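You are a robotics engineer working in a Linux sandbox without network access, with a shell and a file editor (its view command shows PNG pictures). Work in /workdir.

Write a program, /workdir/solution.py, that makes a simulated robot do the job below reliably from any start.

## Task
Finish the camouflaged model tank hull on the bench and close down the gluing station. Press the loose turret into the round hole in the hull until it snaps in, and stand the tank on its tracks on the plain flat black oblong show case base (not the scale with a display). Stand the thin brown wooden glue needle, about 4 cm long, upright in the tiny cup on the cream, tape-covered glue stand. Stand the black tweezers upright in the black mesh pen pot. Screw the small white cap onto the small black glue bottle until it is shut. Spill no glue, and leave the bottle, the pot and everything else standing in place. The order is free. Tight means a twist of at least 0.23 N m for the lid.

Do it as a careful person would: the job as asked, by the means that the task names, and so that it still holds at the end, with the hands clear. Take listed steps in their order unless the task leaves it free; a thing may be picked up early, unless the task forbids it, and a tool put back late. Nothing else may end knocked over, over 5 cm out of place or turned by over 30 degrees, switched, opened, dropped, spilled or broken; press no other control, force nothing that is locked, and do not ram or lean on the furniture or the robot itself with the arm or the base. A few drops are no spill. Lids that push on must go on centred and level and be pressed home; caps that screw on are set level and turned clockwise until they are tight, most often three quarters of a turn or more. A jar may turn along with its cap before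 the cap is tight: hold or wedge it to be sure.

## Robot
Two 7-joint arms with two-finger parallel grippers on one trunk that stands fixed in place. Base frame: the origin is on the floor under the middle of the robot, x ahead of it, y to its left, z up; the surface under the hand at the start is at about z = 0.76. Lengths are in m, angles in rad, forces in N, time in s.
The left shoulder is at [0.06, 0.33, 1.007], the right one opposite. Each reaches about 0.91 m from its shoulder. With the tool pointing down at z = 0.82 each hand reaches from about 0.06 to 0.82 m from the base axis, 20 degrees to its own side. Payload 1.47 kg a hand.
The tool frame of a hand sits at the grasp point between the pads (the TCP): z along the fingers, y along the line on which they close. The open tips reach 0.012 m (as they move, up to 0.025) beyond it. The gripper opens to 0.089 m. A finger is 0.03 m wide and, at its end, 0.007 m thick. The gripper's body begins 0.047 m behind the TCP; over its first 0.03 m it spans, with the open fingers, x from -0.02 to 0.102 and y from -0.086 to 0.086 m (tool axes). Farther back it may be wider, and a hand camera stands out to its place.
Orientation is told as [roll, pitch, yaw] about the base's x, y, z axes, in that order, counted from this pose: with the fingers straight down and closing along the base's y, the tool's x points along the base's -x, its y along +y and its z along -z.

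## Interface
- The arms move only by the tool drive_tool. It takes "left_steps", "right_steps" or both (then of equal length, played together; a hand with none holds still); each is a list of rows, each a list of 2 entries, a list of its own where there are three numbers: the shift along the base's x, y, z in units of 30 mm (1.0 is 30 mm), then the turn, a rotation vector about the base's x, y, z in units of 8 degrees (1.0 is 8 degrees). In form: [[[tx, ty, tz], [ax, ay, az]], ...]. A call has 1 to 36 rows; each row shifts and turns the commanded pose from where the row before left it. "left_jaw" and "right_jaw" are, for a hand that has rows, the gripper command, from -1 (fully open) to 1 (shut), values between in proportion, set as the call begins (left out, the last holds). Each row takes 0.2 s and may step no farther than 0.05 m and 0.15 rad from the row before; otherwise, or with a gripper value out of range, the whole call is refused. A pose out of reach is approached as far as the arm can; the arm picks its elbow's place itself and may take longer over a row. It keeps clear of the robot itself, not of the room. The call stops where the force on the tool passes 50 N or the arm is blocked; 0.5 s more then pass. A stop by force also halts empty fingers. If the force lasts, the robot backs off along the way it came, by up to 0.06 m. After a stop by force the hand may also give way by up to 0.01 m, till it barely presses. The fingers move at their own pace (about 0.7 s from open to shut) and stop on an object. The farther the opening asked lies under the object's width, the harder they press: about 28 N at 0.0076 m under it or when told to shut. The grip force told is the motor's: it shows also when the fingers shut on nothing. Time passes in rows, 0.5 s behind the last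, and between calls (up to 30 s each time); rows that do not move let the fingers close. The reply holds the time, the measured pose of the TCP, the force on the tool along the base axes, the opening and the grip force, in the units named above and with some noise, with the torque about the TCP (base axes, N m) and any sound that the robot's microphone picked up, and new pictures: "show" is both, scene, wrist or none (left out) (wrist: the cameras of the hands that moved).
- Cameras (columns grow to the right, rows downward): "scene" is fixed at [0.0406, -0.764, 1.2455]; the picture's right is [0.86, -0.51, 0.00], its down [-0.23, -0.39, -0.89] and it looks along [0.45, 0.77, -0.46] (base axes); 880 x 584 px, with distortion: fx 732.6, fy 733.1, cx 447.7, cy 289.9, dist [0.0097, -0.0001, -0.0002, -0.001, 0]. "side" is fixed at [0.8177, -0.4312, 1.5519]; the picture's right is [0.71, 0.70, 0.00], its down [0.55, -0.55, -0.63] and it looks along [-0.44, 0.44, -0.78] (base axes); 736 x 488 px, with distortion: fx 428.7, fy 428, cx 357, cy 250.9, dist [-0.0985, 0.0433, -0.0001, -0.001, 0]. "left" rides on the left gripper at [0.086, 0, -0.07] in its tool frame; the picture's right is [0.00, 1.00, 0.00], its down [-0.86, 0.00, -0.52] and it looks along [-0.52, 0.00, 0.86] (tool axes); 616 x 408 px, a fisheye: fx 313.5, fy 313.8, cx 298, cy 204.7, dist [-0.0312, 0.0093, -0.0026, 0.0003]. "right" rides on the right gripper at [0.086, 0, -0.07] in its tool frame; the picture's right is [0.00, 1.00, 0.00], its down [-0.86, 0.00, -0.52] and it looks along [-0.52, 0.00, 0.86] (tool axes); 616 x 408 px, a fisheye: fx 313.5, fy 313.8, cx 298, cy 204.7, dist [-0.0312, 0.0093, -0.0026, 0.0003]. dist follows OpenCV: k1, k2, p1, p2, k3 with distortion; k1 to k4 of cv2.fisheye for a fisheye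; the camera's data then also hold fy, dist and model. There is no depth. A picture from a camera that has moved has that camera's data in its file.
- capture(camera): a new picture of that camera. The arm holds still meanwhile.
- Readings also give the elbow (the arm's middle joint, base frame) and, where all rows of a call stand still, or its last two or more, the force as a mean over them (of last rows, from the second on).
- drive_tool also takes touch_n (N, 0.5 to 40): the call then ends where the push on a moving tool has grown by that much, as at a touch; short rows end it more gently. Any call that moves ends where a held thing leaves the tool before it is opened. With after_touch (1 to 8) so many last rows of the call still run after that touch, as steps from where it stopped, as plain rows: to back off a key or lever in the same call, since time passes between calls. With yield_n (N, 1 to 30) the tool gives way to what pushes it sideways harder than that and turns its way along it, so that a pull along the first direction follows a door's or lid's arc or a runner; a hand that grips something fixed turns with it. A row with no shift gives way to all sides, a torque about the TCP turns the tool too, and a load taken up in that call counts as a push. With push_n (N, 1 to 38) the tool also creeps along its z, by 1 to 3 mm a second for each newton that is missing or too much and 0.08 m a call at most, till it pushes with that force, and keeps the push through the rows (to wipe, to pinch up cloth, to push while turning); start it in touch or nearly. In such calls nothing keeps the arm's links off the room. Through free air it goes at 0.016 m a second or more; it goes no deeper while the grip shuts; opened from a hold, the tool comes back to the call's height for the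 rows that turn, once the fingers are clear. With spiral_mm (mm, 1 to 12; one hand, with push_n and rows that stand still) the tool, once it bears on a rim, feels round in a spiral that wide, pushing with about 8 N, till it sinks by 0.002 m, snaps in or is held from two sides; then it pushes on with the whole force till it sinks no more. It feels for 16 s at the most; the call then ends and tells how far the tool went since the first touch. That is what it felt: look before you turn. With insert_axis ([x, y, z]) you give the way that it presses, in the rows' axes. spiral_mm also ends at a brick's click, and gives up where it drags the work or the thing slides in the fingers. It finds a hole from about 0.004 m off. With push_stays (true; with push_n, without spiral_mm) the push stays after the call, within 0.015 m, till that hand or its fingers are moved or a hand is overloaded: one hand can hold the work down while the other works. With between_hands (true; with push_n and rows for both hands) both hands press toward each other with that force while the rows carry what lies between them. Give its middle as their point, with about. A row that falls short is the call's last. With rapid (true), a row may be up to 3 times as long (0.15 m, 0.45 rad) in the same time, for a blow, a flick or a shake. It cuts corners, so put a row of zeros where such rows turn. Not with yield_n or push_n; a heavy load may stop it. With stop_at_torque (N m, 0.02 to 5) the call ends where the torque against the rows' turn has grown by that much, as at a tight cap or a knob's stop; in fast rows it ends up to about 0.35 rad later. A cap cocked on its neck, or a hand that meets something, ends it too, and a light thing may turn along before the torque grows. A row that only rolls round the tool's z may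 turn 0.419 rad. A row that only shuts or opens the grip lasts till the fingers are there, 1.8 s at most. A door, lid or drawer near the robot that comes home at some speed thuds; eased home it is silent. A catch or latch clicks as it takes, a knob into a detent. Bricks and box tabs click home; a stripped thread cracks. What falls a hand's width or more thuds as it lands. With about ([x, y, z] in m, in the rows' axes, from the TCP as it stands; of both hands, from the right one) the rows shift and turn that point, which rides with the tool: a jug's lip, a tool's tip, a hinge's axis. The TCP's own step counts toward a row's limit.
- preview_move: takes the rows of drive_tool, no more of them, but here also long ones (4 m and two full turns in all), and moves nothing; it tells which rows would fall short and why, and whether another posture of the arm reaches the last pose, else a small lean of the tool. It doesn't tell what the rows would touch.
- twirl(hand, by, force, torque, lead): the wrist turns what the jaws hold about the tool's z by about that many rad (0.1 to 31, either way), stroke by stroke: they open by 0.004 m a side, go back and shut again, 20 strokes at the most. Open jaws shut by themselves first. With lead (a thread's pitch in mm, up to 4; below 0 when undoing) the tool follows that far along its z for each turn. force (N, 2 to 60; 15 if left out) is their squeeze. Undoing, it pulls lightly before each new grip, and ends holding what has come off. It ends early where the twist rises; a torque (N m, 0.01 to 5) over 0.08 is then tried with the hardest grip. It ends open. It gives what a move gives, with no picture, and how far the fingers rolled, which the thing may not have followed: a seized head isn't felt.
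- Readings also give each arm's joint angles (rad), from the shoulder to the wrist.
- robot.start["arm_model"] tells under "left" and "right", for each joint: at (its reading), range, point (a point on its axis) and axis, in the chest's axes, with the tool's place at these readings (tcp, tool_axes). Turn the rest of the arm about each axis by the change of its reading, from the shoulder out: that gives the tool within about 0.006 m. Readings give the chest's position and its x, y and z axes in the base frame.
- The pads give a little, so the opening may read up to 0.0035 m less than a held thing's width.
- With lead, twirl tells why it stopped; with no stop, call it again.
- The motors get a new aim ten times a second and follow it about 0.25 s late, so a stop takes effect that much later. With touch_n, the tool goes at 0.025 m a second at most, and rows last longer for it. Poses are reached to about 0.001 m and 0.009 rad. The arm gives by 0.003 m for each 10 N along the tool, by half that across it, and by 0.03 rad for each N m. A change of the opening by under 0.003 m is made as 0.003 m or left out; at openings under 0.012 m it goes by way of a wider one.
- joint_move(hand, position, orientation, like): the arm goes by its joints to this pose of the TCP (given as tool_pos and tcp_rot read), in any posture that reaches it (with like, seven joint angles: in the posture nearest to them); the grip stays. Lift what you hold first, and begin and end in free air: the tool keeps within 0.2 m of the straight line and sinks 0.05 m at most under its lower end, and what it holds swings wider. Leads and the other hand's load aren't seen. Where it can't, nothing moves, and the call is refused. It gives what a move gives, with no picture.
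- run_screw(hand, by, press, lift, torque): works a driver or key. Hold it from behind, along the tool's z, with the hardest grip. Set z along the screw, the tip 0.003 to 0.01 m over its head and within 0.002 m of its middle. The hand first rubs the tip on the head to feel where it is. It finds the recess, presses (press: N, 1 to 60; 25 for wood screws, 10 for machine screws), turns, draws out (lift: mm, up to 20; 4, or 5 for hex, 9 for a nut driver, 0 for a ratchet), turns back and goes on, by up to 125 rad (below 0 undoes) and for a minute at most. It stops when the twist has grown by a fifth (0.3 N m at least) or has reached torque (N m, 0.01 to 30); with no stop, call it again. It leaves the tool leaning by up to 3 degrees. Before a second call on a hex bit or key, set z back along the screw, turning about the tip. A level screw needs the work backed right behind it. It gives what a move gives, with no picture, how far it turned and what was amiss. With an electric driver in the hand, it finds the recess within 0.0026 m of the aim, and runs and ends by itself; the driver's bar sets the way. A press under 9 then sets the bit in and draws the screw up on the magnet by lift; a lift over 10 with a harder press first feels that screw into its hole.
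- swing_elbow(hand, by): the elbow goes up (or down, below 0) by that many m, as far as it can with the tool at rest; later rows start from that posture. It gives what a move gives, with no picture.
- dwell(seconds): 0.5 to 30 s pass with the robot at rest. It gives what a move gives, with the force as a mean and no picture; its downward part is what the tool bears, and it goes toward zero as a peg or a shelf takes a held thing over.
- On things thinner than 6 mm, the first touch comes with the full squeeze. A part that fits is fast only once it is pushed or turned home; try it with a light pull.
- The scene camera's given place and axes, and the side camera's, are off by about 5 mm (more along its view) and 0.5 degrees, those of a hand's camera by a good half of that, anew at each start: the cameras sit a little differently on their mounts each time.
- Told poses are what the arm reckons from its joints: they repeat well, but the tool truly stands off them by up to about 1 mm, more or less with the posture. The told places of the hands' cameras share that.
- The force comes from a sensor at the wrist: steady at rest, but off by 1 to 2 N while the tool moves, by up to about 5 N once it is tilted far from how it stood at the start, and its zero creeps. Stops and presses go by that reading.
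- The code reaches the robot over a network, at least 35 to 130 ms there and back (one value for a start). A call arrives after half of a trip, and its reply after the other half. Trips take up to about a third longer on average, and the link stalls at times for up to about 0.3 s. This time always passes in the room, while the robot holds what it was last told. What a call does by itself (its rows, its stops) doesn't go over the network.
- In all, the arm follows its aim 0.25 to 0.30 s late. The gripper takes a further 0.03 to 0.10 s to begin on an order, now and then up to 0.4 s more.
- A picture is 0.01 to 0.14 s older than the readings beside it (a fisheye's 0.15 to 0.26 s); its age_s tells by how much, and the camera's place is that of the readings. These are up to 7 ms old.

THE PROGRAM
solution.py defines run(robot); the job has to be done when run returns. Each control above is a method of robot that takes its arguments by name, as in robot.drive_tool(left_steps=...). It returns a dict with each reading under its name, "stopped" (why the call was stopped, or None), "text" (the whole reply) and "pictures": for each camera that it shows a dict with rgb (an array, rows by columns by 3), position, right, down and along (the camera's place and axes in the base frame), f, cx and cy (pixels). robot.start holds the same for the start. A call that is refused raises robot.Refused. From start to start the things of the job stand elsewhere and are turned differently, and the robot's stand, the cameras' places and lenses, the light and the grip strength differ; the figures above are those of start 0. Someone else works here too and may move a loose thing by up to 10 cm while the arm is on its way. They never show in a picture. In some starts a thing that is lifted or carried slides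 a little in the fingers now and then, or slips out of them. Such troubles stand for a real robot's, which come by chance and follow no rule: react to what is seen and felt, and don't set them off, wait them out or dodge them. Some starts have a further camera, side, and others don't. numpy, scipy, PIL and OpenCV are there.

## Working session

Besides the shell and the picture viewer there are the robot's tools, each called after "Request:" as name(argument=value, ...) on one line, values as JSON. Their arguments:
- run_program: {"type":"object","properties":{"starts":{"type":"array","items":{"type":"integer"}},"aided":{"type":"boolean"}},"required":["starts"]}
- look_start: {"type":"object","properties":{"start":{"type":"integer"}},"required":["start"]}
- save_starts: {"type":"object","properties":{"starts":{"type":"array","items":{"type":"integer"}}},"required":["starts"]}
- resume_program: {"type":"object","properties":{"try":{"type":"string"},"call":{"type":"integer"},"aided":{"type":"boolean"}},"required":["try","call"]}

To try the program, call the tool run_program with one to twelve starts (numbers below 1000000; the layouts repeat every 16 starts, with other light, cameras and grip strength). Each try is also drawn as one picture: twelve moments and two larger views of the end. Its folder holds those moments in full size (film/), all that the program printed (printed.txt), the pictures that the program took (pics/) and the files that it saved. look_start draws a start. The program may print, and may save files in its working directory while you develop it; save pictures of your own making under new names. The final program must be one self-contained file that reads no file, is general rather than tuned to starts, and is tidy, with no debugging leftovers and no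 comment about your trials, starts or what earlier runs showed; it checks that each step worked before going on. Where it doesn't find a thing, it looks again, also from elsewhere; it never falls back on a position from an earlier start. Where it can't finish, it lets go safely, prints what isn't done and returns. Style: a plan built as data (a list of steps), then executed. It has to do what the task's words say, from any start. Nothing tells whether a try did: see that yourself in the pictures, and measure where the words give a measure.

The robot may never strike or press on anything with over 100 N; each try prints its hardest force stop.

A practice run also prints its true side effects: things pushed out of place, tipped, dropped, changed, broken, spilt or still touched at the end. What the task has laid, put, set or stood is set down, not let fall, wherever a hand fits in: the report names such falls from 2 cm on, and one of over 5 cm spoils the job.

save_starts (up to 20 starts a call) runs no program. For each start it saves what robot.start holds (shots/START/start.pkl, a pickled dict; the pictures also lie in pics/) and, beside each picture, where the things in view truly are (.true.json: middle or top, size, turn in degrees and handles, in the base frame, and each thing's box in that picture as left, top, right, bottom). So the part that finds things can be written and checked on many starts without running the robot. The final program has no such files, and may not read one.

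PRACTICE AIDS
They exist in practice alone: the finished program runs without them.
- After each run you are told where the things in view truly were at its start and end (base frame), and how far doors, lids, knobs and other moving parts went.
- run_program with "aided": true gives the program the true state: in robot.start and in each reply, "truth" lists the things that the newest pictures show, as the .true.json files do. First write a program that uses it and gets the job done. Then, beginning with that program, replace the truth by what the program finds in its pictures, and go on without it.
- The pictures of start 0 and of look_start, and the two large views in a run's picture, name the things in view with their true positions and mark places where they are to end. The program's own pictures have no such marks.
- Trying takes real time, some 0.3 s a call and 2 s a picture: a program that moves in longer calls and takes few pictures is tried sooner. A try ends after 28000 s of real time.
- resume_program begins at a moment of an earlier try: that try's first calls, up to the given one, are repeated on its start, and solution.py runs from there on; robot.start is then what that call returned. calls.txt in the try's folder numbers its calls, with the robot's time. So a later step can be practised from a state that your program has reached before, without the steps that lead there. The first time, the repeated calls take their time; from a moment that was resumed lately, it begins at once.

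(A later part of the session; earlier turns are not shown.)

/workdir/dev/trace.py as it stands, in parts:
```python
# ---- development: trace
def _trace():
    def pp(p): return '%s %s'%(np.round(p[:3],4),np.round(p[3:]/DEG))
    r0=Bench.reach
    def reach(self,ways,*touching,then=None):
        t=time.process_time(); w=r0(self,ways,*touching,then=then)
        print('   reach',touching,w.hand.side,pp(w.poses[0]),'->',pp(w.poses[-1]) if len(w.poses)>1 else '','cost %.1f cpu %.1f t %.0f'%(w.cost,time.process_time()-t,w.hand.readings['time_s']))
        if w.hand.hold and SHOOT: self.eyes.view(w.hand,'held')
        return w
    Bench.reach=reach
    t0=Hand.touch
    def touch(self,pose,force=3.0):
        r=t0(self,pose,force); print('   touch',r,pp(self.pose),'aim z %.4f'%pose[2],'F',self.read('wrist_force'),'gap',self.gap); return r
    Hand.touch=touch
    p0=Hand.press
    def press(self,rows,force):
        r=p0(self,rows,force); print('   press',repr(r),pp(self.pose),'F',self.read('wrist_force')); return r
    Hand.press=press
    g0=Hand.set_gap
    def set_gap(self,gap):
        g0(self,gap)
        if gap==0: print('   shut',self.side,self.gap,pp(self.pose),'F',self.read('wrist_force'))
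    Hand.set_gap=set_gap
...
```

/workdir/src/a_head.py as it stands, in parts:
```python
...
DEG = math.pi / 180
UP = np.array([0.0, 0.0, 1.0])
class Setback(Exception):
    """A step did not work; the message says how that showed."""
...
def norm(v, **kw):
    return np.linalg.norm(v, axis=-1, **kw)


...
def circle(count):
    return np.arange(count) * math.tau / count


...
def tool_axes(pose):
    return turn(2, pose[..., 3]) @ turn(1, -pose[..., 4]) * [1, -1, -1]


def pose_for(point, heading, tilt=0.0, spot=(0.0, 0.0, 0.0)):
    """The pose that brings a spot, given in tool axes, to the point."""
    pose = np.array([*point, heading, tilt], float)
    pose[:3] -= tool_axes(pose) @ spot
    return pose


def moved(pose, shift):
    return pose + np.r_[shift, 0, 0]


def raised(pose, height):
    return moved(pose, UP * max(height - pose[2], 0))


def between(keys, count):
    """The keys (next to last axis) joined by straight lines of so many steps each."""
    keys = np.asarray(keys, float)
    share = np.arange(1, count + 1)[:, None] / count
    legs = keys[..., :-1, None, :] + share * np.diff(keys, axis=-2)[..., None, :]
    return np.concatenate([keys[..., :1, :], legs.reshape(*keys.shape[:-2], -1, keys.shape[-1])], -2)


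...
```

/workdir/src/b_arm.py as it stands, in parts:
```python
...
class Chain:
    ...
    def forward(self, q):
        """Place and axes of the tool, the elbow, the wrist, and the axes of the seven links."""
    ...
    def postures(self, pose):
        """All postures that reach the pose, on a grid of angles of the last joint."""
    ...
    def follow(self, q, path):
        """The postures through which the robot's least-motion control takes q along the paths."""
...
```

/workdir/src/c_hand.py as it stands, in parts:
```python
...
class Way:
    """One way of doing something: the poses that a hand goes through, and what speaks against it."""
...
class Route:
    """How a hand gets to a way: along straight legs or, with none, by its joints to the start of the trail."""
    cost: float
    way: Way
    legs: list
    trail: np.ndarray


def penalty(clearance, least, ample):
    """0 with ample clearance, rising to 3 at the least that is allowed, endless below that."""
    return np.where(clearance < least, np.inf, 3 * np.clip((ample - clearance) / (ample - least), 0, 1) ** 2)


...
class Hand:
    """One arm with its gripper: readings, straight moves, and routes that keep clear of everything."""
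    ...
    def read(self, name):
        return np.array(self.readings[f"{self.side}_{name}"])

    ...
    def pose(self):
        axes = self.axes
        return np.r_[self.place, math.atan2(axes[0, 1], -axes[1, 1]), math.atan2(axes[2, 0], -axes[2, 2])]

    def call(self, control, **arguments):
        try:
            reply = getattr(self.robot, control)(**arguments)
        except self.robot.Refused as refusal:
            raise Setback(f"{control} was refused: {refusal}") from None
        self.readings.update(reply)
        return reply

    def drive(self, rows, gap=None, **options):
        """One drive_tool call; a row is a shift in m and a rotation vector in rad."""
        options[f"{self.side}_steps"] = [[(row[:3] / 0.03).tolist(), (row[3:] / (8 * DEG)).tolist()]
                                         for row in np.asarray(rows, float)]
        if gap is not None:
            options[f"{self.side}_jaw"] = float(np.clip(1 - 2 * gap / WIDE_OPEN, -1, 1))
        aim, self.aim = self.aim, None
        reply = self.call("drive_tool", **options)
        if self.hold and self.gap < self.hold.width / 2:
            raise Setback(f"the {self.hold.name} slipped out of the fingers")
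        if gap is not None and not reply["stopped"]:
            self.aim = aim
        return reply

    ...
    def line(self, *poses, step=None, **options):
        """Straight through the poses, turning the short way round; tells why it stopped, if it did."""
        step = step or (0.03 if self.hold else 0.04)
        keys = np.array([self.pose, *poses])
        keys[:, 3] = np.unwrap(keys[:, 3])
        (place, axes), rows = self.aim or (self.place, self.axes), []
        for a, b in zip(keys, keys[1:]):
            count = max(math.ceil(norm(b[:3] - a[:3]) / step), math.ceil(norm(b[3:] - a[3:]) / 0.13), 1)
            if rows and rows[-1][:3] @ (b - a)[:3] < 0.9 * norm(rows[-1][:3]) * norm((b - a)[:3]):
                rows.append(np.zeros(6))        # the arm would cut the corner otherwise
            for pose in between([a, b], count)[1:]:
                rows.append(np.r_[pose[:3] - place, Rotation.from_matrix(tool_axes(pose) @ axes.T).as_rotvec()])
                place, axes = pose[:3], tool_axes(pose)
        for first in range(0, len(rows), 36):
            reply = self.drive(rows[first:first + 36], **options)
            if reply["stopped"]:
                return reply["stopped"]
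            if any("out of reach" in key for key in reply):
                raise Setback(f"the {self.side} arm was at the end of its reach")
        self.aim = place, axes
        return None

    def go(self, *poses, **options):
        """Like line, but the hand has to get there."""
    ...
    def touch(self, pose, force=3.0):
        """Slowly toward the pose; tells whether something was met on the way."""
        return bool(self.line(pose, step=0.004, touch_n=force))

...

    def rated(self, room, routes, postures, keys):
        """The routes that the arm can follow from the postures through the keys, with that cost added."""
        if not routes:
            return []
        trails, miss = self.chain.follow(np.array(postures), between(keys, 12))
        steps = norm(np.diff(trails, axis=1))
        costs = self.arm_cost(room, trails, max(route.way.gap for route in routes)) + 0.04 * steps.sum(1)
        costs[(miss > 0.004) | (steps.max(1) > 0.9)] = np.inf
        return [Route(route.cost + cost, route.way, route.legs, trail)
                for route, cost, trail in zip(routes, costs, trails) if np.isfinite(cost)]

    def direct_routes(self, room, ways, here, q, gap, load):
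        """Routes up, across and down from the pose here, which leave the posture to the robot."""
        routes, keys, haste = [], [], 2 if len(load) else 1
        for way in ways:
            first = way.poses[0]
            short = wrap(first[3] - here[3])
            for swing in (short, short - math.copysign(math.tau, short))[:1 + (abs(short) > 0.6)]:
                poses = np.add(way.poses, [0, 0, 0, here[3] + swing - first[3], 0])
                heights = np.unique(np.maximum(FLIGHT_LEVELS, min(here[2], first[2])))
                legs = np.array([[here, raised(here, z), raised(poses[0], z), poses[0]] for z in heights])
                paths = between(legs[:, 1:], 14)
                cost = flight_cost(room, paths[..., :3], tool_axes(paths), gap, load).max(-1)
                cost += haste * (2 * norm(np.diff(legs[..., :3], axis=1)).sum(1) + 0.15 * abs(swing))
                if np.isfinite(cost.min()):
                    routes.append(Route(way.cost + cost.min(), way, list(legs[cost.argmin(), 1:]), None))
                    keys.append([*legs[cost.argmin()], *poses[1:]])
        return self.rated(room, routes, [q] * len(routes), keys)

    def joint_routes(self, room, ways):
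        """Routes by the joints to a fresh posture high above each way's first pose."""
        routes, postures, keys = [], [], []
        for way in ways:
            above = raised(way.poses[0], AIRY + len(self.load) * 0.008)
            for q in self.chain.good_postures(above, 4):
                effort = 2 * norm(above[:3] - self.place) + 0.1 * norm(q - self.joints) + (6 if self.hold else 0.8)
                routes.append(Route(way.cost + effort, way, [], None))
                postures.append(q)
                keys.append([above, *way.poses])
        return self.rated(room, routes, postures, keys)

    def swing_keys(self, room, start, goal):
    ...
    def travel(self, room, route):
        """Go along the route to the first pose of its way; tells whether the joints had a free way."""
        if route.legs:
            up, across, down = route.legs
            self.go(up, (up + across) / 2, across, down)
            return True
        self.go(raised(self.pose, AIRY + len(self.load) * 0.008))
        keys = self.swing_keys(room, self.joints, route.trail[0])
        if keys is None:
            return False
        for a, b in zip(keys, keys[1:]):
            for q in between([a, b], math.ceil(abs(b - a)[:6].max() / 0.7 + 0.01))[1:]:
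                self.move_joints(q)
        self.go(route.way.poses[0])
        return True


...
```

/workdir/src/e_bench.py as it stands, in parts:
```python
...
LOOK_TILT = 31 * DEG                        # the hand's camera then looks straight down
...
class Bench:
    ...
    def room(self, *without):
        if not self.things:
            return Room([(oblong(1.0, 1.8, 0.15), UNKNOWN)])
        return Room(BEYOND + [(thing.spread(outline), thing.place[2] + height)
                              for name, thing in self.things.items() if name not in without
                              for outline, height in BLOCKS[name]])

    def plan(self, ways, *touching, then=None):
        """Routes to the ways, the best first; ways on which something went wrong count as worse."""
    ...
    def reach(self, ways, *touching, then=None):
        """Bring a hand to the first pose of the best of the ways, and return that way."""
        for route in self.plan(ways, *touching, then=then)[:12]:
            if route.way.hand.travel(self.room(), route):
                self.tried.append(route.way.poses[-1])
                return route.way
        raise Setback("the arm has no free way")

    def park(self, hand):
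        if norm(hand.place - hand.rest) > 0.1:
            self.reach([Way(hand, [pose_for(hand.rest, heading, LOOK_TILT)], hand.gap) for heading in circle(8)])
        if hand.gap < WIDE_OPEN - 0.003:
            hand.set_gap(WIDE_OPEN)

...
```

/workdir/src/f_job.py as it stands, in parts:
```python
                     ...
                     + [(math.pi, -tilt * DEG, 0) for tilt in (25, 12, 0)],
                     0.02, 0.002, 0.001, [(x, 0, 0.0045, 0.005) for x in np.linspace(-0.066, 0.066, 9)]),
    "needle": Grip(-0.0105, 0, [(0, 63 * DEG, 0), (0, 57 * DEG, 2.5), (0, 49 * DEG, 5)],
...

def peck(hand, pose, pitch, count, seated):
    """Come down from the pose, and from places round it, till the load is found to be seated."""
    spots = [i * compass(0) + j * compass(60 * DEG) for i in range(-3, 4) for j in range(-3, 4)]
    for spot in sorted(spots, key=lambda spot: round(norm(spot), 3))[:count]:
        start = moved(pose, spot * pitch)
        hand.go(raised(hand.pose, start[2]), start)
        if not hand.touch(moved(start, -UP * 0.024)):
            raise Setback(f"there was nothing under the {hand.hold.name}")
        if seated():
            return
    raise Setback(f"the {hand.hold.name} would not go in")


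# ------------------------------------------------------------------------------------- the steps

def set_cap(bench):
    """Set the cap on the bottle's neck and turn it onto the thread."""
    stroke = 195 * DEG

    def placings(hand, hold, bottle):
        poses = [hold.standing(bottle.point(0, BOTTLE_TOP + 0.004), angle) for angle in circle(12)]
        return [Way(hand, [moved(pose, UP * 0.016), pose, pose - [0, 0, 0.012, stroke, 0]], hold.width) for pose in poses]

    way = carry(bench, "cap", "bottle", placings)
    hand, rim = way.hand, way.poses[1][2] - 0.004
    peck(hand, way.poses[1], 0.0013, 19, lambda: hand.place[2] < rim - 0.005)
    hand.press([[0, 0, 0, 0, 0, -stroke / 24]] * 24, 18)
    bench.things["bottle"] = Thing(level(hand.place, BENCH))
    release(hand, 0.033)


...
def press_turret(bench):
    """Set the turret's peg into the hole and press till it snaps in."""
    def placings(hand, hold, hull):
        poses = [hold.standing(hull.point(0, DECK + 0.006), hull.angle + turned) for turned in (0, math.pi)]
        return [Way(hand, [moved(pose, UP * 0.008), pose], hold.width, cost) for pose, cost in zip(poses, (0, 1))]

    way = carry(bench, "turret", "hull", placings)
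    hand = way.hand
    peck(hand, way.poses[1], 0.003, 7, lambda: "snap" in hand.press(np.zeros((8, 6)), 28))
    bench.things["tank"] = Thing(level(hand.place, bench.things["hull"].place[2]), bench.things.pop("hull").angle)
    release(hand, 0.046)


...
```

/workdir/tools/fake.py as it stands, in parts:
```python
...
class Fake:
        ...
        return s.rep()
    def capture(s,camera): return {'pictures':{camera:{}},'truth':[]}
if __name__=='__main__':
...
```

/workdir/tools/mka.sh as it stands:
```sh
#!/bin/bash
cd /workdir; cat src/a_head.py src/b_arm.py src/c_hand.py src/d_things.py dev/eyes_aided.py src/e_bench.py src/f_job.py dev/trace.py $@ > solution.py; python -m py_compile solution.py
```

View /workdir/view/a.png

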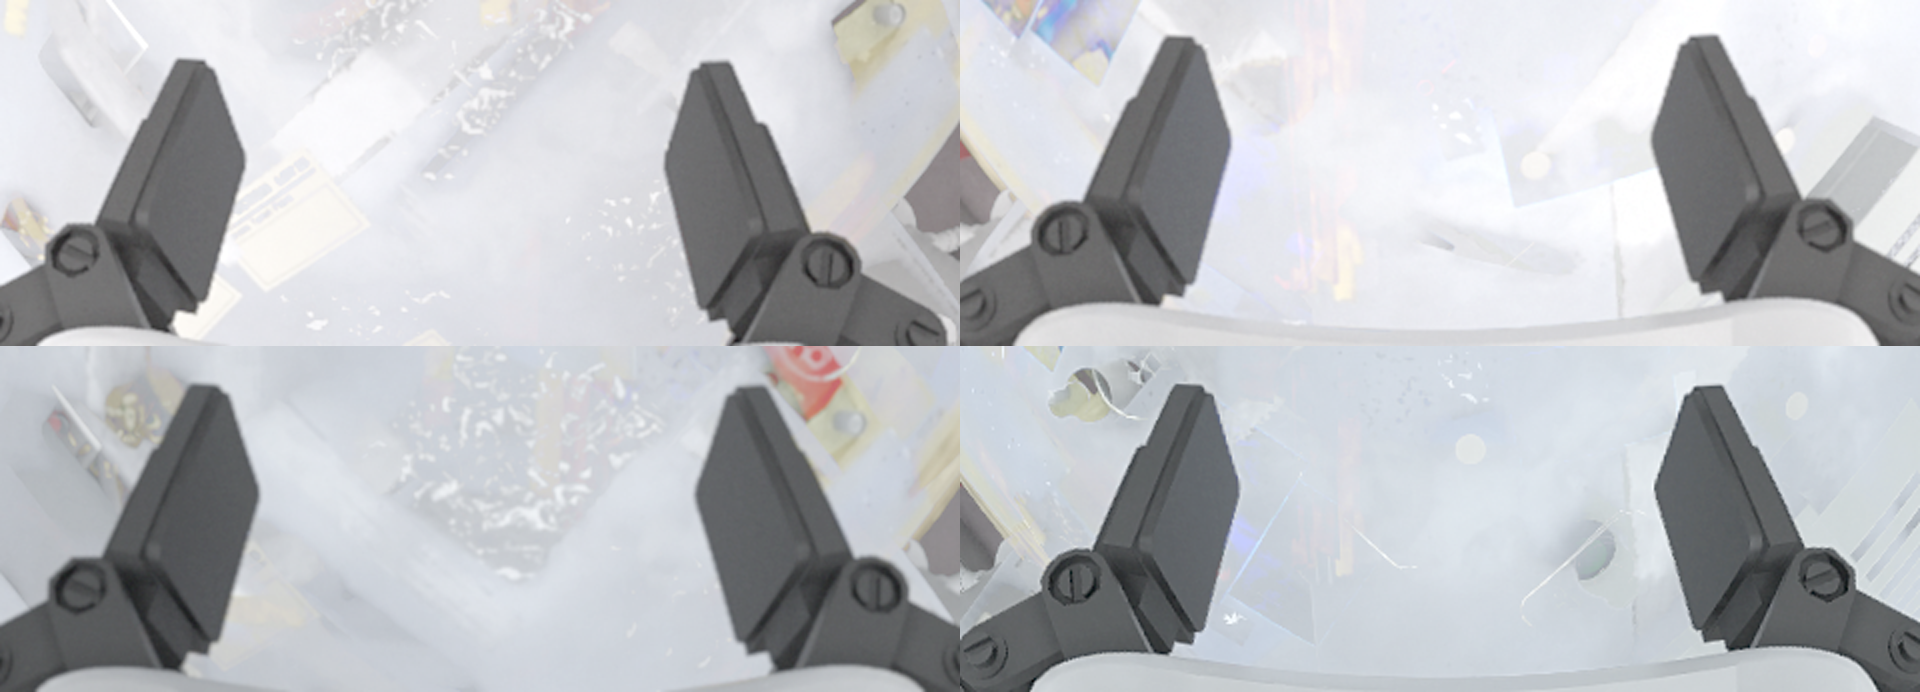

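```bash
cd /workdir; python - <<'EOF'
import re
def sub(path,a,b):
    s=open(path).read(); assert s.count(a)==1,(path,a,s.count(a)); open(path,'w').write(s.replace(a,b))
c='src/c_hand.py'
sub(c,'''    """How a hand gets to a way: along straight legs or, with none, by its joints to the start of the trail."""
    cost: float
    way: Way
    legs: list
    trail: np.ndarray
''','''    """How a hand gets to a way and on through it: the key poses, and the trail of its postures."""
    cost: float
    way: Way
    keys: list
    by_joints: bool                         # whether it first has to go by its joints to the trail's start
    trail: np.ndarray = None
''')
sub(c,'''    def drive(self, rows, gap=None, **options):
        """One drive_tool call; a row is a shift in m and a rotation vector in rad."""
        options[f"{self.side}_steps"] = [[(row[:3] / 0.03).tolist(), (row[3:] / (8 * DEG)).tolist()]
                                         for row in np.asarray(rows, float)]
        if gap is not None:
''','''    def steps(self, rows):
        """The robot's form of the rows; here a row is a shift in m and a rotation vector in rad."""
        return {f"{self.side}_steps": [[(row[:3] / 0.03).tolist(), (row[3:] / (8 * DEG)).tolist()]
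                                       for row in np.asarray(rows, float)]}

    def drive(self, rows, gap=None, **options):
        options.update(self.steps(rows))
        if gap is not None:
''')
sub(c,'''            for pose in between([a, b], count)[1:]:
                rows.append(np.r_[pose[:3] - place, Rotation.from_matrix(tool_axes(pose) @ axes.T).as_rotvec()])
                place, axes = pose[:3], tool_axes(pose)
''','''            rows += rows_through(place, axes, between([a, b], count)[1:])
            place, axes = b[:3], tool_axes(b)
''')
sub(c,'''def penalty(clearance''','''def rows_through(place, axes, poses):
    """The shifts and turns that lead from the place and axes through the poses."""
    turns = tool_axes(poses) @ np.swapaxes([axes, *tool_axes(poses[:-1])], 1, 2)
    return list(np.c_[np.diff([place, *poses[:, :3]], axis=0), Rotation.from_matrix(turns).as_rotvec()])


def penalty(clearance''')
sub(c,'''    def rated(self, room, routes, postures, keys):
        """The routes that the arm can follow from the postures through the keys, with that cost added."""
        if not routes:
            return []
        trails, miss = self.chain.follow(np.array(postures), between(keys, 12))
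''','''    def rated(self, room, routes, postures):
        """The routes that the arm can follow from the postures, with that cost added."""
        if not routes:
            return []
        trails, miss = self.chain.follow(np.array(postures), between([route.keys for route in routes], 12))
''')
sub(c,'''        return [Route(route.cost + cost, route.way, route.legs, trail)
''','''        return [replace(route, cost=route.cost + cost, trail=trail)
''')
sub(c,'''        routes, keys, haste = [], [], 2 if len(load) else 1
''','''        routes, haste = [], 2 if len(load) else 1
''')
sub(c,'''                    routes.append(Route(way.cost + cost.min(), way, list(legs[cost.argmin(), 1:]), None))
                    keys.append([*legs[cost.argmin()], *poses[1:]])
        return self.rated(room, routes, [q] * len(routes), keys)
''','''                    routes.append(Route(way.cost + cost.min(), way, [*legs[cost.argmin()], *poses[1:]], False))
        return self.rated(room, routes, [q] * len(routes))
''')
sub(c,'''        routes, postures, keys = [], [], []
''','''        routes, postures = [], []
''')
sub(c,'''                routes.append(Route(way.cost + effort, way, [], None))
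                postures.append(q)
                keys.append([above, *way.poses])
        return self.rated(room, routes, postures, keys)
''','''                routes.append(Route(way.cost + effort, way, [above, *way.poses], True))
                postures.append(q)
        return self.rated(room, routes, postures)
''')
sub(c,'''        """Go along the route to the first pose of its way; tells whether the joints had a free way."""
        if route.legs:
            up, across, down = route.legs
            self.go(up, (up + across) / 2, across, down)
            return True
''','''        """Go along the route to the first pose of its way, unless it turns out to be barred; tells which."""
        if not route.by_joints:
            rows = rows_through(self.place, self.axes, between(route.keys, 7)[1:])
            if any("fall short" in key for key in self.call("preview_move", **self.steps(rows))):
                return False
            up, across, down = route.keys[1:4]
            self.go(up, (up + across) / 2, across, down)
            return True
''')
e='src/e_bench.py'
sub(e,'''        for route in self.plan(ways, *touching, then=then)[:12]:
            if route.way.hand.travel(self.room(), route):
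                self.tried.append(route.way.poses[-1])
                return route.way
        raise Setback("the arm has no free way")
''','''        for route in self.plan(ways, *touching, then=then)[:20]:
            self.tried.append(route.way.poses[-1])
            if route.way.hand.travel(self.room(), route):
                return route.way
            self.tried.pop()
        raise Setback("the arm has no free way")
''')
sub(e,'''        if norm(hand.place - hand.rest) > 0.1:
            self.reach([Way(hand, [pose_for(hand.rest, heading, LOOK_TILT)], hand.gap) for heading in circle(8)])
''','''        """Take the hand aside, with its elbow outward, and open it."""
        def elbow_inward(route):
            return 25 * max(0.39 - abs(hand.chain.forward(route.trail[-1])[2][1]), 0)

        if norm(hand.place - hand.rest) > 0.1:
            self.reach([Way(hand, [pose_for(hand.rest, heading, LOOK_TILT)], hand.gap) for heading in circle(8)],
                       then=elbow_inward)
''')
f='src/f_job.py'
sub(f,'0.02, 0.002, 0.001, [','0.02, 0.0028, 0.001, [')
s=open(f).read(); i=s.index('def peck('); j=s.index('# ------------------------------------------------------------------------------------- the steps')
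s=s[:i]+'''def peck(hand, pose, play, count, seated):
    """Come down from the pose, then from where the hole is likeliest to be, till the load is found to be seated."""
    spots = np.mgrid[-4:4.1:0.25, -4:4.1:0.25, :1].reshape(3, -1).T * play
    chance = np.exp(-norm(spots) / play)
    near = norm(spots[:, None] - spots) < play
    for _ in range(count):
        start = moved(pose, spots[(near @ chance).argmax()])
        hand.go(raised(hand.pose, start[2]), start)
        if not hand.touch(moved(start, -UP * 0.024)):
            raise Setback(f"there was nothing under the {hand.hold.name}")
        if seated():
            return
        chance[norm((pose[:3] + spots - hand.place)[:, :2]) < play] *= 0.2
    raise Setback(f"the {hand.hold.name} would not go in")


'''+s[j:]
s=s.replace('way.poses[1], 0.0013, 19,','way.poses[1], 0.001, 30,').replace('way.poses[1], 0.003, 7,','way.poses[1], 0.002, 7,')
open(f,'w').write(s)
sub('tools/fake.py',"    def capture(s","    def preview_move(s,**k):\n        assert len(list(k.values())[0])<=36; return {}\n    def capture(s")
sub('dev/trace.py','def _trace():','''import builtins
def print(*a,**k):
    with open('trace.txt','a') as f: builtins.print(*a,file=f,**k)
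    if not str(a[0]).startswith('  ') and not str(a[0]).startswith('done'): builtins.print(*a,**k)
def _trace():
    v0=Hand.travel
    def travel(self,room,route):
        r=v0(self,room,route)
        if not r: print('   barred',self.side,route.by_joints,np.round(route.way.poses[0],3),self.readings.get('text','')[:200] if not route.by_joints else '')
        elif abs(self.joints-route.trail[12 if route.by_joints else 36]).max()>0.4: print('   posture off',np.round(self.joints,2),np.round(route.trail[12 if route.by_joints else 36],2))
        return r
    Hand.travel=travel''')
EOF
tools/mka.sh; cat tools/fakeall.sh; (python tools/fake2.py 5 6 > /tmp/a.txt 2>&1 &  python tools/fake2.py 10 13 > /tmp/b.txt 2>&1; wait); cat /tmp/a.txt /tmp/b.txt
```

```text
#!/bin/bash
cd /workdir; export OMP_NUM_THREADS=1; python tools/fake2.py 0 1 2 3 4 5 6 7 > /tmp/fa.txt 2>&1 &
python tools/fake2.py 8 9 10 11 12 13 14 15 > /tmp/fb.txt 2>&1; wait; grep -h "START\|setback\|not done\|Error" /tmp/fa.txt /tmp/fb.txt
START 5 cpu 21 calls 133 jmoves 21 time 250
START 6 cpu 30 calls 127 jmoves 16 time 244
START 10 cpu 31 calls 155 jmoves 37 time 280
START 13 cpu 15 calls 159 jmoves 42 time 285
```

Request:
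run_program(starts=[4,5,6,7,8,9,10,11,12,13,14,15], aided=true)

```text
start 4: the program ran to its end; ended at 324 s after 216 calls; force stops 0; side effects: none; picture: runs/035_start4/film.png
truly, at the start (base frame, m): model tank hull middle [0.409, 0.103, 0.771], turned 19.0 degrees; case top [0.38, 0.22, 0.772], turned -90.0 degrees; glue needle middle [0.323, 0.125, 0.762], turned -90.0 degrees; glue cup top [0.381, -0.041, 0.779], turned -90.0 degrees; black tweezers middle [0.318, -0.26, 0.764], turned 175.0 degrees; pen pot top [0.637, -0.195, 0.764], turned -162.0 degrees; lens glue bottle middle [0.544, -0.172, 0.796], turned -138.0 degrees; clear backing film middle [0.338, -0.196, 0.76], its own corners [[0.321, -0.174, 0.76], [0.334, -0.223, 0.76], [0.355, -0.217, 0.76], [0.342, -0.169, 0.76]], 100% lying open; black tweezers leaf middle [0.325, -0.265, 0.764], turned to -0.0 degrees (shut 0.0, open 2.0); model road wheel middle [0.28, -0.216, 0.762], turned 22.0 degrees; show case middle [0.38, 0.22, 0.766], turned -90.0 degrees; model road wheel middle [0.266, -0.218, 0.762], turned 50.0 degrees; used foil sheet middle [0.41, -0.212, 0.76], its own corners [[0.359, -0.193, 0.76], [0.373, -0.251, 0.76], [0.46, -0.231, 0.76], [0.447, -0.172, 0.76]], 100% lying open; holographic foil sheet middle [0.395, -0.141, 0.76], its own corners [[0.332, -0.114, 0.76], [0.349, -0.192, 0.765], [0.458, -0.168, 0.76], [0.441, -0.09, 0.76]], 100% lying open; curing box power switch middle [0.545, -0.365, 0.866], turned to 8.0 degrees (shut 8.0, open -8.0); model stowage box middle [0.455, 0.03, 0.761], turned 20.0 degrees
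truly, at the end (base frame, m): model tank hull middle [0.383, 0.22, 0.783], turned -90.0 degrees; case top [0.381, 0.22, 0.772], turned -90.0 degrees; glue cup top [0.381, -0.041, 0.779], turned -90.0 degrees; black tweezers middle [0.661, -0.195, 0.832], turned -179.0 degrees; pen pot top [0.637, -0.195, 0.764], turned -162.0 degrees; lens glue bottle middle [0.546, -0.17, 0.796], turned -147.0 degrees; curing box start button middle [0.545, -0.49, 0.867], slid to -0.0 (shut 0.0, open 0.004); curing box power switch middle [0.545, -0.365, 0.866], turned to 8.0 degrees (shut 8.0, open -8.0); nearly empty bag of model parts middle [0.375, 0.354, 0.765]; model turret middle [0.353, 0.219, 0.796], turned -88.0 degrees; curing box cord middle [0.417, -0.623, 0.775]; curing box middle [0.6, -0.43, 0.812], turned -90.0 degrees; curing box drawer middle [0.549, -0.43, 0.782], slid to 0.0 (shut 0.0, open 0.15); model road wheel middle [0.266, -0.218, 0.762], turned 50.0 degrees; model road wheel middle [0.28, -0.216, 0.762], turned 22.0 degrees; show case middle [0.381, 0.22, 0.766], turned -90.0 degrees
truly, parts that move: black tweezers leaf turns from 0 (shut) to 2 (open) degrees: -0 at the start, -0 to -0 on the way, -0 at the end; curing box power switch turns from 8 (shut) to -8 (open) degrees: 8 at the start, 8 to 8 on the way, 8 at the end; curing box start button slides from 0 (shut) to 4 (open) mm: -0 at the start, -0 to -0 on the way, -0 at the end; zero button slides from 0 (shut) to 4 (open) mm: -0 at the start, -0 to -0 on the way, -0 at the end; count button slides from 0 (shut) to 5 (open) mm: -0 at the start, -0 to -0 on the way, -0 at the end; curing box drawer slides from 0 (shut) to 150 (open) mm: 0 at the start, 0 to 0 on the way, 0 at the end

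start 5: the program ran to its end; ended at 388 s after 260 calls; force stops 0; side effects: none; picture: runs/035_start5/film.png
truly, at the start (base frame, m): model tank hull middle [0.396, 0.101, 0.771], turned -95.0 degrees; case top [0.312, 0.234, 0.772], turned -99.0 degrees; glue needle middle [0.323, 0.175, 0.762], turned -90.0 degrees; glue cup top [0.381, 0.009, 0.779], turned -90.0 degrees; black tweezers middle [0.314, -0.24, 0.764], turned -115.0 degrees; pen pot top [0.637, -0.186, 0.764], turned 156.0 degrees; lens glue bottle middle [0.479, -0.094, 0.796], turned 20.0 degrees; show case middle [0.312, 0.234, 0.766], turned -99.0 degrees; model stowage box middle [0.455, 0.08, 0.761], turned 20.0 degrees; foil snippet middle [0.466, 0.058, 0.76], its own corners [[0.458, 0.067, 0.76], [0.456, 0.051, 0.76], [0.474, 0.049, 0.76], [0.476, 0.065, 0.76]], 100% lying open; foil snippet middle [0.465, 0.038, 0.76], its own corners [[0.455, 0.042, 0.76], [0.457, 0.03, 0.76], [0.475, 0.034, 0.76], [0.473, 0.046, 0.76]], 100% lying open; foil offcut middle [0.508, 0.051, 0.76], its own corners [[0.48, 0.091, 0.76], [0.489, 0.007, 0.76], [0.533, 0.011, 0.76], [0.535, 0.097, 0.76]], 100% lying open; model road wheel middle [0.426, 0.022, 0.762], turned -69.0 degrees; taped glue stand middle [0.377, 0.011, 0.779], turned -97.0 degrees; rolled tape scrap middle [0.412, 0.016, 0.762], turned 7.0 degrees; holographic foil sheet middle [0.395, -0.091, 0.76], its own corners [[0.332, -0.065, 0.76], [0.349, -0.142, 0.765], [0.458, -0.118, 0.76], [0.441, -0.04, 0.76]], 100% lying open
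truly, at the end (base frame, m): model tank hull middle [0.315, 0.235, 0.783], turned -99.0 degrees; case top [0.312, 0.234, 0.772], turned -99.0 degrees; glue needle middle [0.379, 0.008, 0.795], turned -148.0 degrees; glue cup top [0.381, 0.009, 0.779], turned -90.0 degrees; black tweezers middle [0.65, -0.165, 0.832], turned -121.0 degrees; pen pot top [0.637, -0.186, 0.764], turned 156.0 degrees; lens glue bottle middle [0.483, -0.092, 0.796], turned 10.0 degrees; curing box start button middle [0.545, -0.44, 0.867], slid to -0.0 (shut 0.0, open 0.004); nearly empty bag of model parts middle [0.375, 0.404, 0.765]; curing box power switch middle [0.545, -0.315, 0.866], turned to 8.0 degrees (shut 8.0, open -8.0); model turret middle [0.337, 0.232, 0.796], turned 82.0 degrees; curing box cord middle [0.417, -0.574, 0.775]; show case middle [0.312, 0.234, 0.766], turned -99.0 degrees; dusting brush middle [0.512, 0.395, 0.765], turned -86.0 degrees; curing box middle [0.6, -0.38, 0.812], turned -90.0 degrees; curing box drawer middle [0.549, -0.38, 0.782], slid to 0.0 (shut 0.0, open 0.15)
truly, parts that move: curing box start button slides from 0 (shut) to 4 (open) mm: -0 at the start, -0 to -0 on the way, -0 at the end; zero button slides from 0 (shut) to 4 (open) mm: -0 at the start, -0 to -0 on the way, -0 at the end; count button slides from 0 (shut) to 5 (open) mm: -0 at the start, -0 to -0 on the way, -0 at the end; curing box power switch turns from 8 (shut) to -8 (open) degrees: 8 at the start, 8 to 8 on the way, 8 at the end; black tweezers leaf turns from 0 (shut) to 2 (open) degrees: -0 at the start, -0 to -0 on the way, -0 at the end; curing box drawer slides from 0 (shut) to 150 (open) mm: 0 at the start, 0 to 0 on the way, 0 at the end; fume fan switch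 turns from 8 (shut) to -8 (open) degrees: 8 at the start, 8 to 8 on the way, 8 at the end
setback, press the turret into the hull: the turret would not go in

start 6: the program ran to its end; ended at 290 s after 200 calls; force stops 0; side effects: glue needle was dropped, not set down; picture: runs/035_start6/film.png
truly, at the start (base frame, m): model tank hull middle [0.51, 0.209, 0.771], turned 6.0 degrees; case top [0.38, 0.256, 0.772], turned -93.0 degrees; glue needle middle [0.323, 0.175, 0.762], turned -90.0 degrees; glue cup top [0.381, 0.009, 0.779], turned -90.0 degrees; black tweezers middle [0.277, -0.072, 0.764], turned 82.0 degrees; pen pot top [0.687, -0.173, 0.764], turned 41.0 degrees; lens glue bottle middle [0.41, -0.243, 0.796], turned -116.0 degrees; holographic foil sheet middle [0.395, -0.091, 0.76], its own corners [[0.332, -0.065, 0.76], [0.349, -0.142, 0.765], [0.458, -0.118, 0.76], [0.441, -0.04, 0.76]], 100% lying open; clear backing film middle [0.338, -0.146, 0.76], its own corners [[0.321, -0.124, 0.76], [0.334, -0.173, 0.76], [0.355, -0.167, 0.76], [0.342, -0.119, 0.76]], 100% lying open; used foil sheet middle [0.41, -0.162, 0.76], its own corners [[0.359, -0.143, 0.76], [0.373, -0.201, 0.76], [0.46, -0.181, 0.76], [0.447, -0.122, 0.76]], 100% lying open; model hatch middle [0.42, -0.029, 0.765], turned 3.0 degrees; model road wheel middle [0.434, -0.03, 0.766], turned 83.0 degrees; model stowage box middle [0.415, -0.019, 0.766], turned -61.0 degrees; small parts tin middle [0.43, -0.016, 0.769], turned -90.0 degrees; model stowage box middle [0.434, -0.019, 0.766], turned 85.0 degrees; black tweezers leaf middle [0.272, -0.08, 0.764], turned to -0.0 degrees (shut 0.0, open 2.0)
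truly, at the end (base frame, m): model tank hull middle [0.383, 0.258, 0.783], turned -93.0 degrees; case top [0.38, 0.256, 0.772], turned -93.0 degrees; glue needle middle [0.342, 0.198, 0.762], turned 127.0 degrees; glue cup top [0.381, 0.009, 0.779], turned -90.0 degrees; black tweezers middle [0.277, -0.072, 0.764], turned 82.0 degrees; pen pot top [0.687, -0.173, 0.764], turned 41.0 degrees; lens glue bottle middle [0.413, -0.242, 0.796], turned -122.0 degrees; model turret middle [0.405, 0.258, 0.796], turned 90.0 degrees; show case middle [0.38, 0.256, 0.766], turned -93.0 degrees; nearly empty bag of model parts middle [0.375, 0.404, 0.765]; dusting brush middle [0.512, 0.395, 0.765], turned -86.0 degrees; model stowage box middle [0.455, 0.08, 0.761], turned 20.0 degrees; taped glue stand middle [0.377, 0.011, 0.779], turned -97.0 degrees; rolled tape scrap middle [0.412, 0.016, 0.762], turned 7.0 degrees; model road wheel middle [0.426, 0.022, 0.762], turned -69.0 degrees; model hatch middle [0.415, -0.007, 0.765], turned -40.0 degrees
truly, parts that move: black tweezers leaf turns from 0 (shut) to 2 (open) degrees: -0 at the start, -0 to -0 on the way, -0 at the end; curing box start button slides from 0 (shut) to 4 (open) mm: -0 at the start, -0 to -0 on the way, -0 at the end; zero button slides from 0 (shut) to 4 (open) mm: -0 at the start, -0 to -0 on the way, -0 at the end; count button slides from 0 (shut) to 5 (open) mm: -0 at the start, -0 to -0 on the way, -0 at the end; curing box power switch turns from 8 (shut) to -8 (open) degrees: 8 at the start, 8 to 8 on the way, 8 at the end; curing box drawer slides from 0 (shut) to 150 (open) mm: 0 at the start, 0 to 0 on the way, 0 at the end; fume fan switch turns from 8 (shut) to -8 (open) degrees: 8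 at the start, 8 to 8 on the way, 8 at the end
setback, stand the needle in the glue cup: the right arm was stopped (right hand): the held thing left the tool; the commanded pose is now the measured one
setback on standing clear: drive_tool was refused: row 1 steps farther than a row can; nothing moved
setback, stand the needle in the glue cup: drive_tool was refused: row 1 steps farther than a row can; nothing moved
setback on standing clear: drive_tool was refused: row 1 steps farther than a row can; nothing moved
setback on standing clear: drive_tool was refused: row 1 steps farther than a row can; nothing moved
setback on standing clear: drive_tool was refused: row 1 steps farther than a row can; nothing moved
setback, stand the tweezers in the pen pot: drive_tool was refused: row 1 steps farther than a row can; nothing moved
setback on standing clear: drive_tool was refused: row 1 steps farther than a row can; nothing moved
setback, stand the tweezers in the pen pot: drive_tool was refused: row 1 steps farther than a row can; nothing moved
setback on standing clear: drive_tool was refused: row 1 steps farther than a row can; nothing moved
setback, stand the needle in the glue cup: drive_tool was refused: row 1 steps farther than a row can; nothing moved
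setback on standing clear: drive_tool was refused: row 1 steps farther than a row can; nothing moved
setback, stand the needle in the glue cup: drive_tool was refused: row 1 steps farther than a row can; nothing moved
setback on standing clear: drive_tool was refused: row 1 steps farther than a row can; nothing moved
setback, stand the tweezers in the pen pot: drive_tool was refused: row 1 steps farther than a row can; nothing moved
setback on standing clear: drive_tool was refused: row 1 steps farther than a row can; nothing moved
setback, stand the tweezers in the pen pot: drive_tool was refused: row 1 steps farther than a row can; nothing moved
setback on standing clear: drive_tool was refused: row 1 steps farther than a row can; nothing moved
not done: stand the needle in the glue cup
not done: stand the tweezers in the pen pot

start 7: the program ran to its end; ended at 345 s after 216 calls; force stops 0; side effects: none; picture: runs/035_start7/film.png
truly, at the start (base frame, m): model tank hull middle [0.371, 0.128, 0.771], turned 101.0 degrees; case top [0.282, 0.242, 0.772], turned 84.0 degrees; glue needle middle [0.273, 0.125, 0.762], turned -90.0 degrees; glue cup top [0.331, -0.041, 0.779], turned -90.0 degrees; black tweezers middle [0.227, -0.122, 0.764], turned 82.0 degrees; pen pot top [0.626, -0.185, 0.764], turned -172.0 degrees; lens glue bottle middle [0.454, -0.16, 0.796], turned 66.0 degrees; curing box power switch middle [0.495, -0.365, 0.866], turned to 8.0 degrees (shut 8.0, open -8.0); curing box middle [0.55, -0.43, 0.812], turned -90.0 degrees; pen pot middle [0.626, -0.185, 0.809], turned -172.0 degrees; lid middle [0.48, -0.22, 0.768], turned -90.0 degrees; curing box start button middle [0.495, -0.49, 0.867], slid to -0.0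 (shut 0.0, open 0.004); curing box drawer middle [0.499, -0.43, 0.782], slid to 0.0 (shut 0.0, open 0.15); used foil sheet middle [0.36, -0.212, 0.76], its own corners [[0.309, -0.193, 0.76], [0.323, -0.251, 0.76], [0.41, -0.231, 0.76], [0.397, -0.172, 0.76]], 100% lying open; magnifying glass middle [0.56, -0.025, 0.769], turned -78.0 degrees; holographic foil sheet middle [0.345, -0.141, 0.76], its own corners [[0.282, -0.115, 0.76], [0.299, -0.192, 0.765], [0.408, -0.168, 0.76], [0.391, -0.09, 0.76]], 100% lying open
truly, at the end (base frame, m): model tank hull middle [0.28, 0.243, 0.783], turned 83.0 degrees; case top [0.282, 0.242, 0.772], turned 84.0 degrees; glue needle middle [0.33, -0.039, 0.795], turned -163.0 degrees; glue cup top [0.331, -0.041, 0.779], turned -90.0 degrees; black tweezers middle [0.63, -0.211, 0.832], turned 90.0 degrees; pen pot top [0.626, -0.185, 0.764], turned -172.0 degrees; lens glue bottle middle [0.458, -0.156, 0.796], turned 59.0 degrees; curing box start button middle [0.495, -0.49, 0.867], slid to -0.0 (shut 0.0, open 0.004); curing box power switch middle [0.495, -0.365, 0.866], turned to 8.0 degrees (shut 8.0, open -8.0); nearly empty bag of model parts middle [0.325, 0.354, 0.765]; model turret middle [0.31, 0.24, 0.796], turned 86.0 degrees; curing box middle [0.55, -0.43, 0.812], turned -90.0 degrees; curing box drawer middle [0.499, -0.43, 0.782], slid to 0.0 (shut 0.0, open 0.15); curing box cord middle [0.367, -0.624, 0.775]; dusting brush middle [0.462, 0.345, 0.765], turned -86.0 degrees; show case middle [0.282, 0.242, 0.766], turned 84.0 degrees
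truly, parts that move: curing box power switch turns from 8 (shut) to -8 (open) degrees: 8 at the start, 8 to 8 on the way, 8 at the end; curing box start button slides from 0 (shut) to 4 (open) mm: -0 at the start, -0 to -0 on the way, -0 at the end; curing box drawer slides from 0 (shut) to 150 (open) mm: 0 at the start, 0 to 0 on the way, 0 at the end; zero button slides from 0 (shut) to 4 (open) mm: -0 at the start, -0 to -0 on the way, -0 at the end; count button slides from 0 (shut) to 5 (open) mm: -0 at the start, -0 to -0 on the way, -0 at the end; fume fan switch turns from 8 (shut) to -8 (open) degrees: 8 at the start, 8 to 8 on the way, 8 at the end; black tweezers leaf turns from 0 (shut) to 2 (open) degrees: -0 at the start, -0 to -0 on the way, -0 at the end

start 8: the program ran to its end; ended at 332 s after 225 calls; force stops 0; side effects: none; picture: runs/035_start8/film.png
truly, at the start (base frame, m): model tank hull middle [0.437, 0.104, 0.771], turned -124.0 degrees; case top [0.38, 0.22, 0.772], turned -90.0 degrees; glue needle middle [0.323, 0.125, 0.762], turned -90.0 degrees; glue cup top [0.381, -0.041, 0.779], turned -90.0 degrees; black tweezers middle [0.297, -0.295, 0.764], turned -30.0 degrees; pen pot top [0.682, -0.25, 0.764], turned -135.0 degrees; lens glue bottle middle [0.539, -0.264, 0.796], turned -6.0 degrees; curing box power switch middle [0.545, -0.365, 0.866], turned to 8.0 degrees (shut 8.0, open -8.0); curing box start button middle [0.545, -0.49, 0.867], slid to -0.0 (shut 0.0, open 0.004); curing box middle [0.6, -0.43, 0.812], turned -90.0 degrees; lid middle [0.53, -0.22, 0.768], turned -90.0 degrees; curing box drawer middle [0.549, -0.43, 0.782], slid to 0.0 (shut 0.0, open 0.15); pen pot middle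 [0.682, -0.25, 0.809], turned -135.0 degrees; show case middle [0.38, 0.22, 0.766], turned -90.0 degrees; model stowage box middle [0.455, 0.03, 0.761], turned 20.0 degrees; used foil sheet middle [0.41, -0.212, 0.76], its own corners [[0.359, -0.193, 0.76], [0.373, -0.251, 0.76], [0.46, -0.231, 0.76], [0.447, -0.172, 0.76]], 100% lying open
truly, at the end (base frame, m): model tank hull middle [0.383, 0.219, 0.783], turned -90.0 degrees; case top [0.381, 0.22, 0.772], turned -90.0 degrees; glue needle middle [0.38, -0.043, 0.794], turned -137.0 degrees; glue cup top [0.381, -0.041, 0.779], turned -90.0 degrees; black tweezers middle [0.696, -0.27, 0.832], turned 115.0 degrees; pen pot top [0.682, -0.25, 0.764], turned -135.0 degrees; lens glue bottle middle [0.54, -0.265, 0.796], turned -14.0 degrees; curing box start button middle [0.545, -0.49, 0.867], slid to -0.0 (shut 0.0, open 0.004); curing box power switch middle [0.545, -0.365, 0.866], turned to 8.0 degrees (shut 8.0, open -8.0); nearly empty bag of model parts middle [0.375, 0.354, 0.765]; model turret middle [0.353, 0.218, 0.796], turned -90.0 degrees; curing box cord middle [0.417, -0.624, 0.775]; lid middle [0.54, -0.265, 0.829], turned 94.0 degrees; curing box middle [0.6, -0.43, 0.812], turned -90.0 degrees; curing box drawer middle [0.549, -0.43, 0.782], slid to 0.0 (shut 0.0, open 0.15); model road wheel middle [0.266, -0.218, 0.762], turned 50.0 degrees
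truly, parts that move: curing box power switch turns from 8 (shut) to -8 (open) degrees: 8 at the start, 8 to 8 on the way, 8 at the end; curing box start button slides from 0 (shut) to 4 (open) mm: -0 at the start, -0 to -0 on the way, -0 at the end; curing box drawer slides from 0 (shut) to 150 (open) mm: 0 at the start, 0 to 0 on the way, 0 at the end; zero button slides from 0 (shut) to 4 (open) mm: -0 at the start, -0 to -0 on the way, -0 at the end; count button slides from 0 (shut) to 5 (open) mm: -0 at the start, -0 to -0 on the way, -0 at the end; black tweezers leaf turns from 0 (shut) to 2 (open) degrees: -0 at the start, -0 to 1.9 on the way, -0 at the end; fume fan switch turns from 8 (shut) to -8 (open) degrees: 8 at the start, 8 to 8 on the way, 8 at the end

start 9: the program ran to its end; ended at 485 s after 330 calls; force stops 0; side effects: none; picture: runs/035_start9/film.png
truly, at the start (base frame, m): model tank hull middle [0.413, 0.074, 0.771], turned -10.0 degrees; case top [0.38, 0.22, 0.772], turned -90.0 degrees; glue needle middle [0.323, 0.125, 0.762], turned -90.0 degrees; glue cup top [0.381, -0.041, 0.779], turned -90.0 degrees; black tweezers middle [0.321, -0.26, 0.764], turned -177.0 degrees; pen pot top [0.696, -0.252, 0.764], turned -102.0 degrees; lens glue bottle middle [0.555, -0.163, 0.796], turned 74.0 degrees; curing box power switch middle [0.545, -0.365, 0.866], turned to 8.0 degrees (shut 8.0, open -8.0); lid middle [0.53, -0.22, 0.768], turned -90.0 degrees; used foil sheet middle [0.41, -0.212, 0.76], its own corners [[0.359, -0.193, 0.76], [0.373, -0.251, 0.76], [0.46, -0.231, 0.76], [0.447, -0.172, 0.76]], 100% lying open; holographic foil sheet middle [0.395, -0.141, 0.76], its own corners [[0.332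, -0.115, 0.76], [0.349, -0.192, 0.765], [0.458, -0.168, 0.76], [0.441, -0.09, 0.76]], 100% lying open; clear backing film middle [0.338, -0.196, 0.76], its own corners [[0.321, -0.174, 0.76], [0.334, -0.223, 0.76], [0.355, -0.217, 0.76], [0.342, -0.169, 0.76]], 100% lying open; black tweezers leaf middle [0.329, -0.264, 0.764], turned to -0.0 degrees (shut 0.0, open 2.0); model road wheel middle [0.434, -0.08, 0.766], turned 83.0 degrees; model hatch middle [0.42, -0.079, 0.765], turned 3.0 degrees; small parts tin middle [0.43, -0.066, 0.769], turned -90.0 degrees
truly, at the end (base frame, m): model tank hull middle [0.384, 0.22, 0.783], turned -90.0 degrees; case top [0.38, 0.22, 0.772], turned -90.0 degrees; glue needle middle [0.386, -0.043, 0.794], turned -125.0 degrees; glue cup top [0.381, -0.041, 0.779], turned -90.0 degrees; black tweezers middle [0.721, -0.251, 0.832], turned -179.0 degrees; pen pot top [0.695, -0.252, 0.764], turned -102.0 degrees; lens glue bottle middle [0.557, -0.162, 0.796], turned 70.0 degrees; curing box start button middle [0.545, -0.49, 0.867], slid to -0.0 (shut 0.0, open 0.004); curing box power switch middle [0.545, -0.365, 0.866], turned to 8.0 degrees (shut 8.0, open -8.0); nearly empty bag of model parts middle [0.375, 0.354, 0.765]; model turret middle [0.406, 0.219, 0.796], turned 89.0 degrees; curing box cord middle [0.417, -0.624, 0.775]; curing box middle [0.6, -0.43, 0.812], turned -90.0 degrees; curing box drawer middle [0.549, -0.43, 0.782], slid to 0.0 (shut 0.0, open 0.15); model road wheel middle [0.266, -0.218, 0.762], turned 50.0 degrees; model road wheel middle [0.28, -0.216, 0.762], turned 22.0 degrees
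truly, parts that move: curing box power switch turns from 8 (shut) to -8 (open) degrees: 8 at the start, 8 to 8 on the way, 8 at the end; black tweezers leaf turns from 0 (shut) to 2 (open) degrees: -0 at the start, -0 to -0 on the way, -0 at the end; curing box start button slides from 0 (shut) to 4 (open) mm: -0 at the start, -0 to -0 on the way, -0 at the end; zero button slides from 0 (shut) to 4 (open) mm: -0 at the start, -0 to -0 on the way, -0 at the end; count button slides from 0 (shut) to 5 (open) mm: -0 at the start, -0 to -0 on the way, -0 at the end; curing box drawer slides from 0 (shut) to 150 (open) mm: 0 at the start, 0 to 0 on the way, 0 at the end; fume fan switch turns from 8 (shut) to -8 (open) degrees: 8 at the start, 8 to 8 on the way, 8 at the end
setback, press the turret into the hull: the turret would not go in

start 10: the program ran to its end; ended at 423 s after 264 calls; force stops 0; side effects: glue needle on the floor; picture: runs/035_start10/film.png
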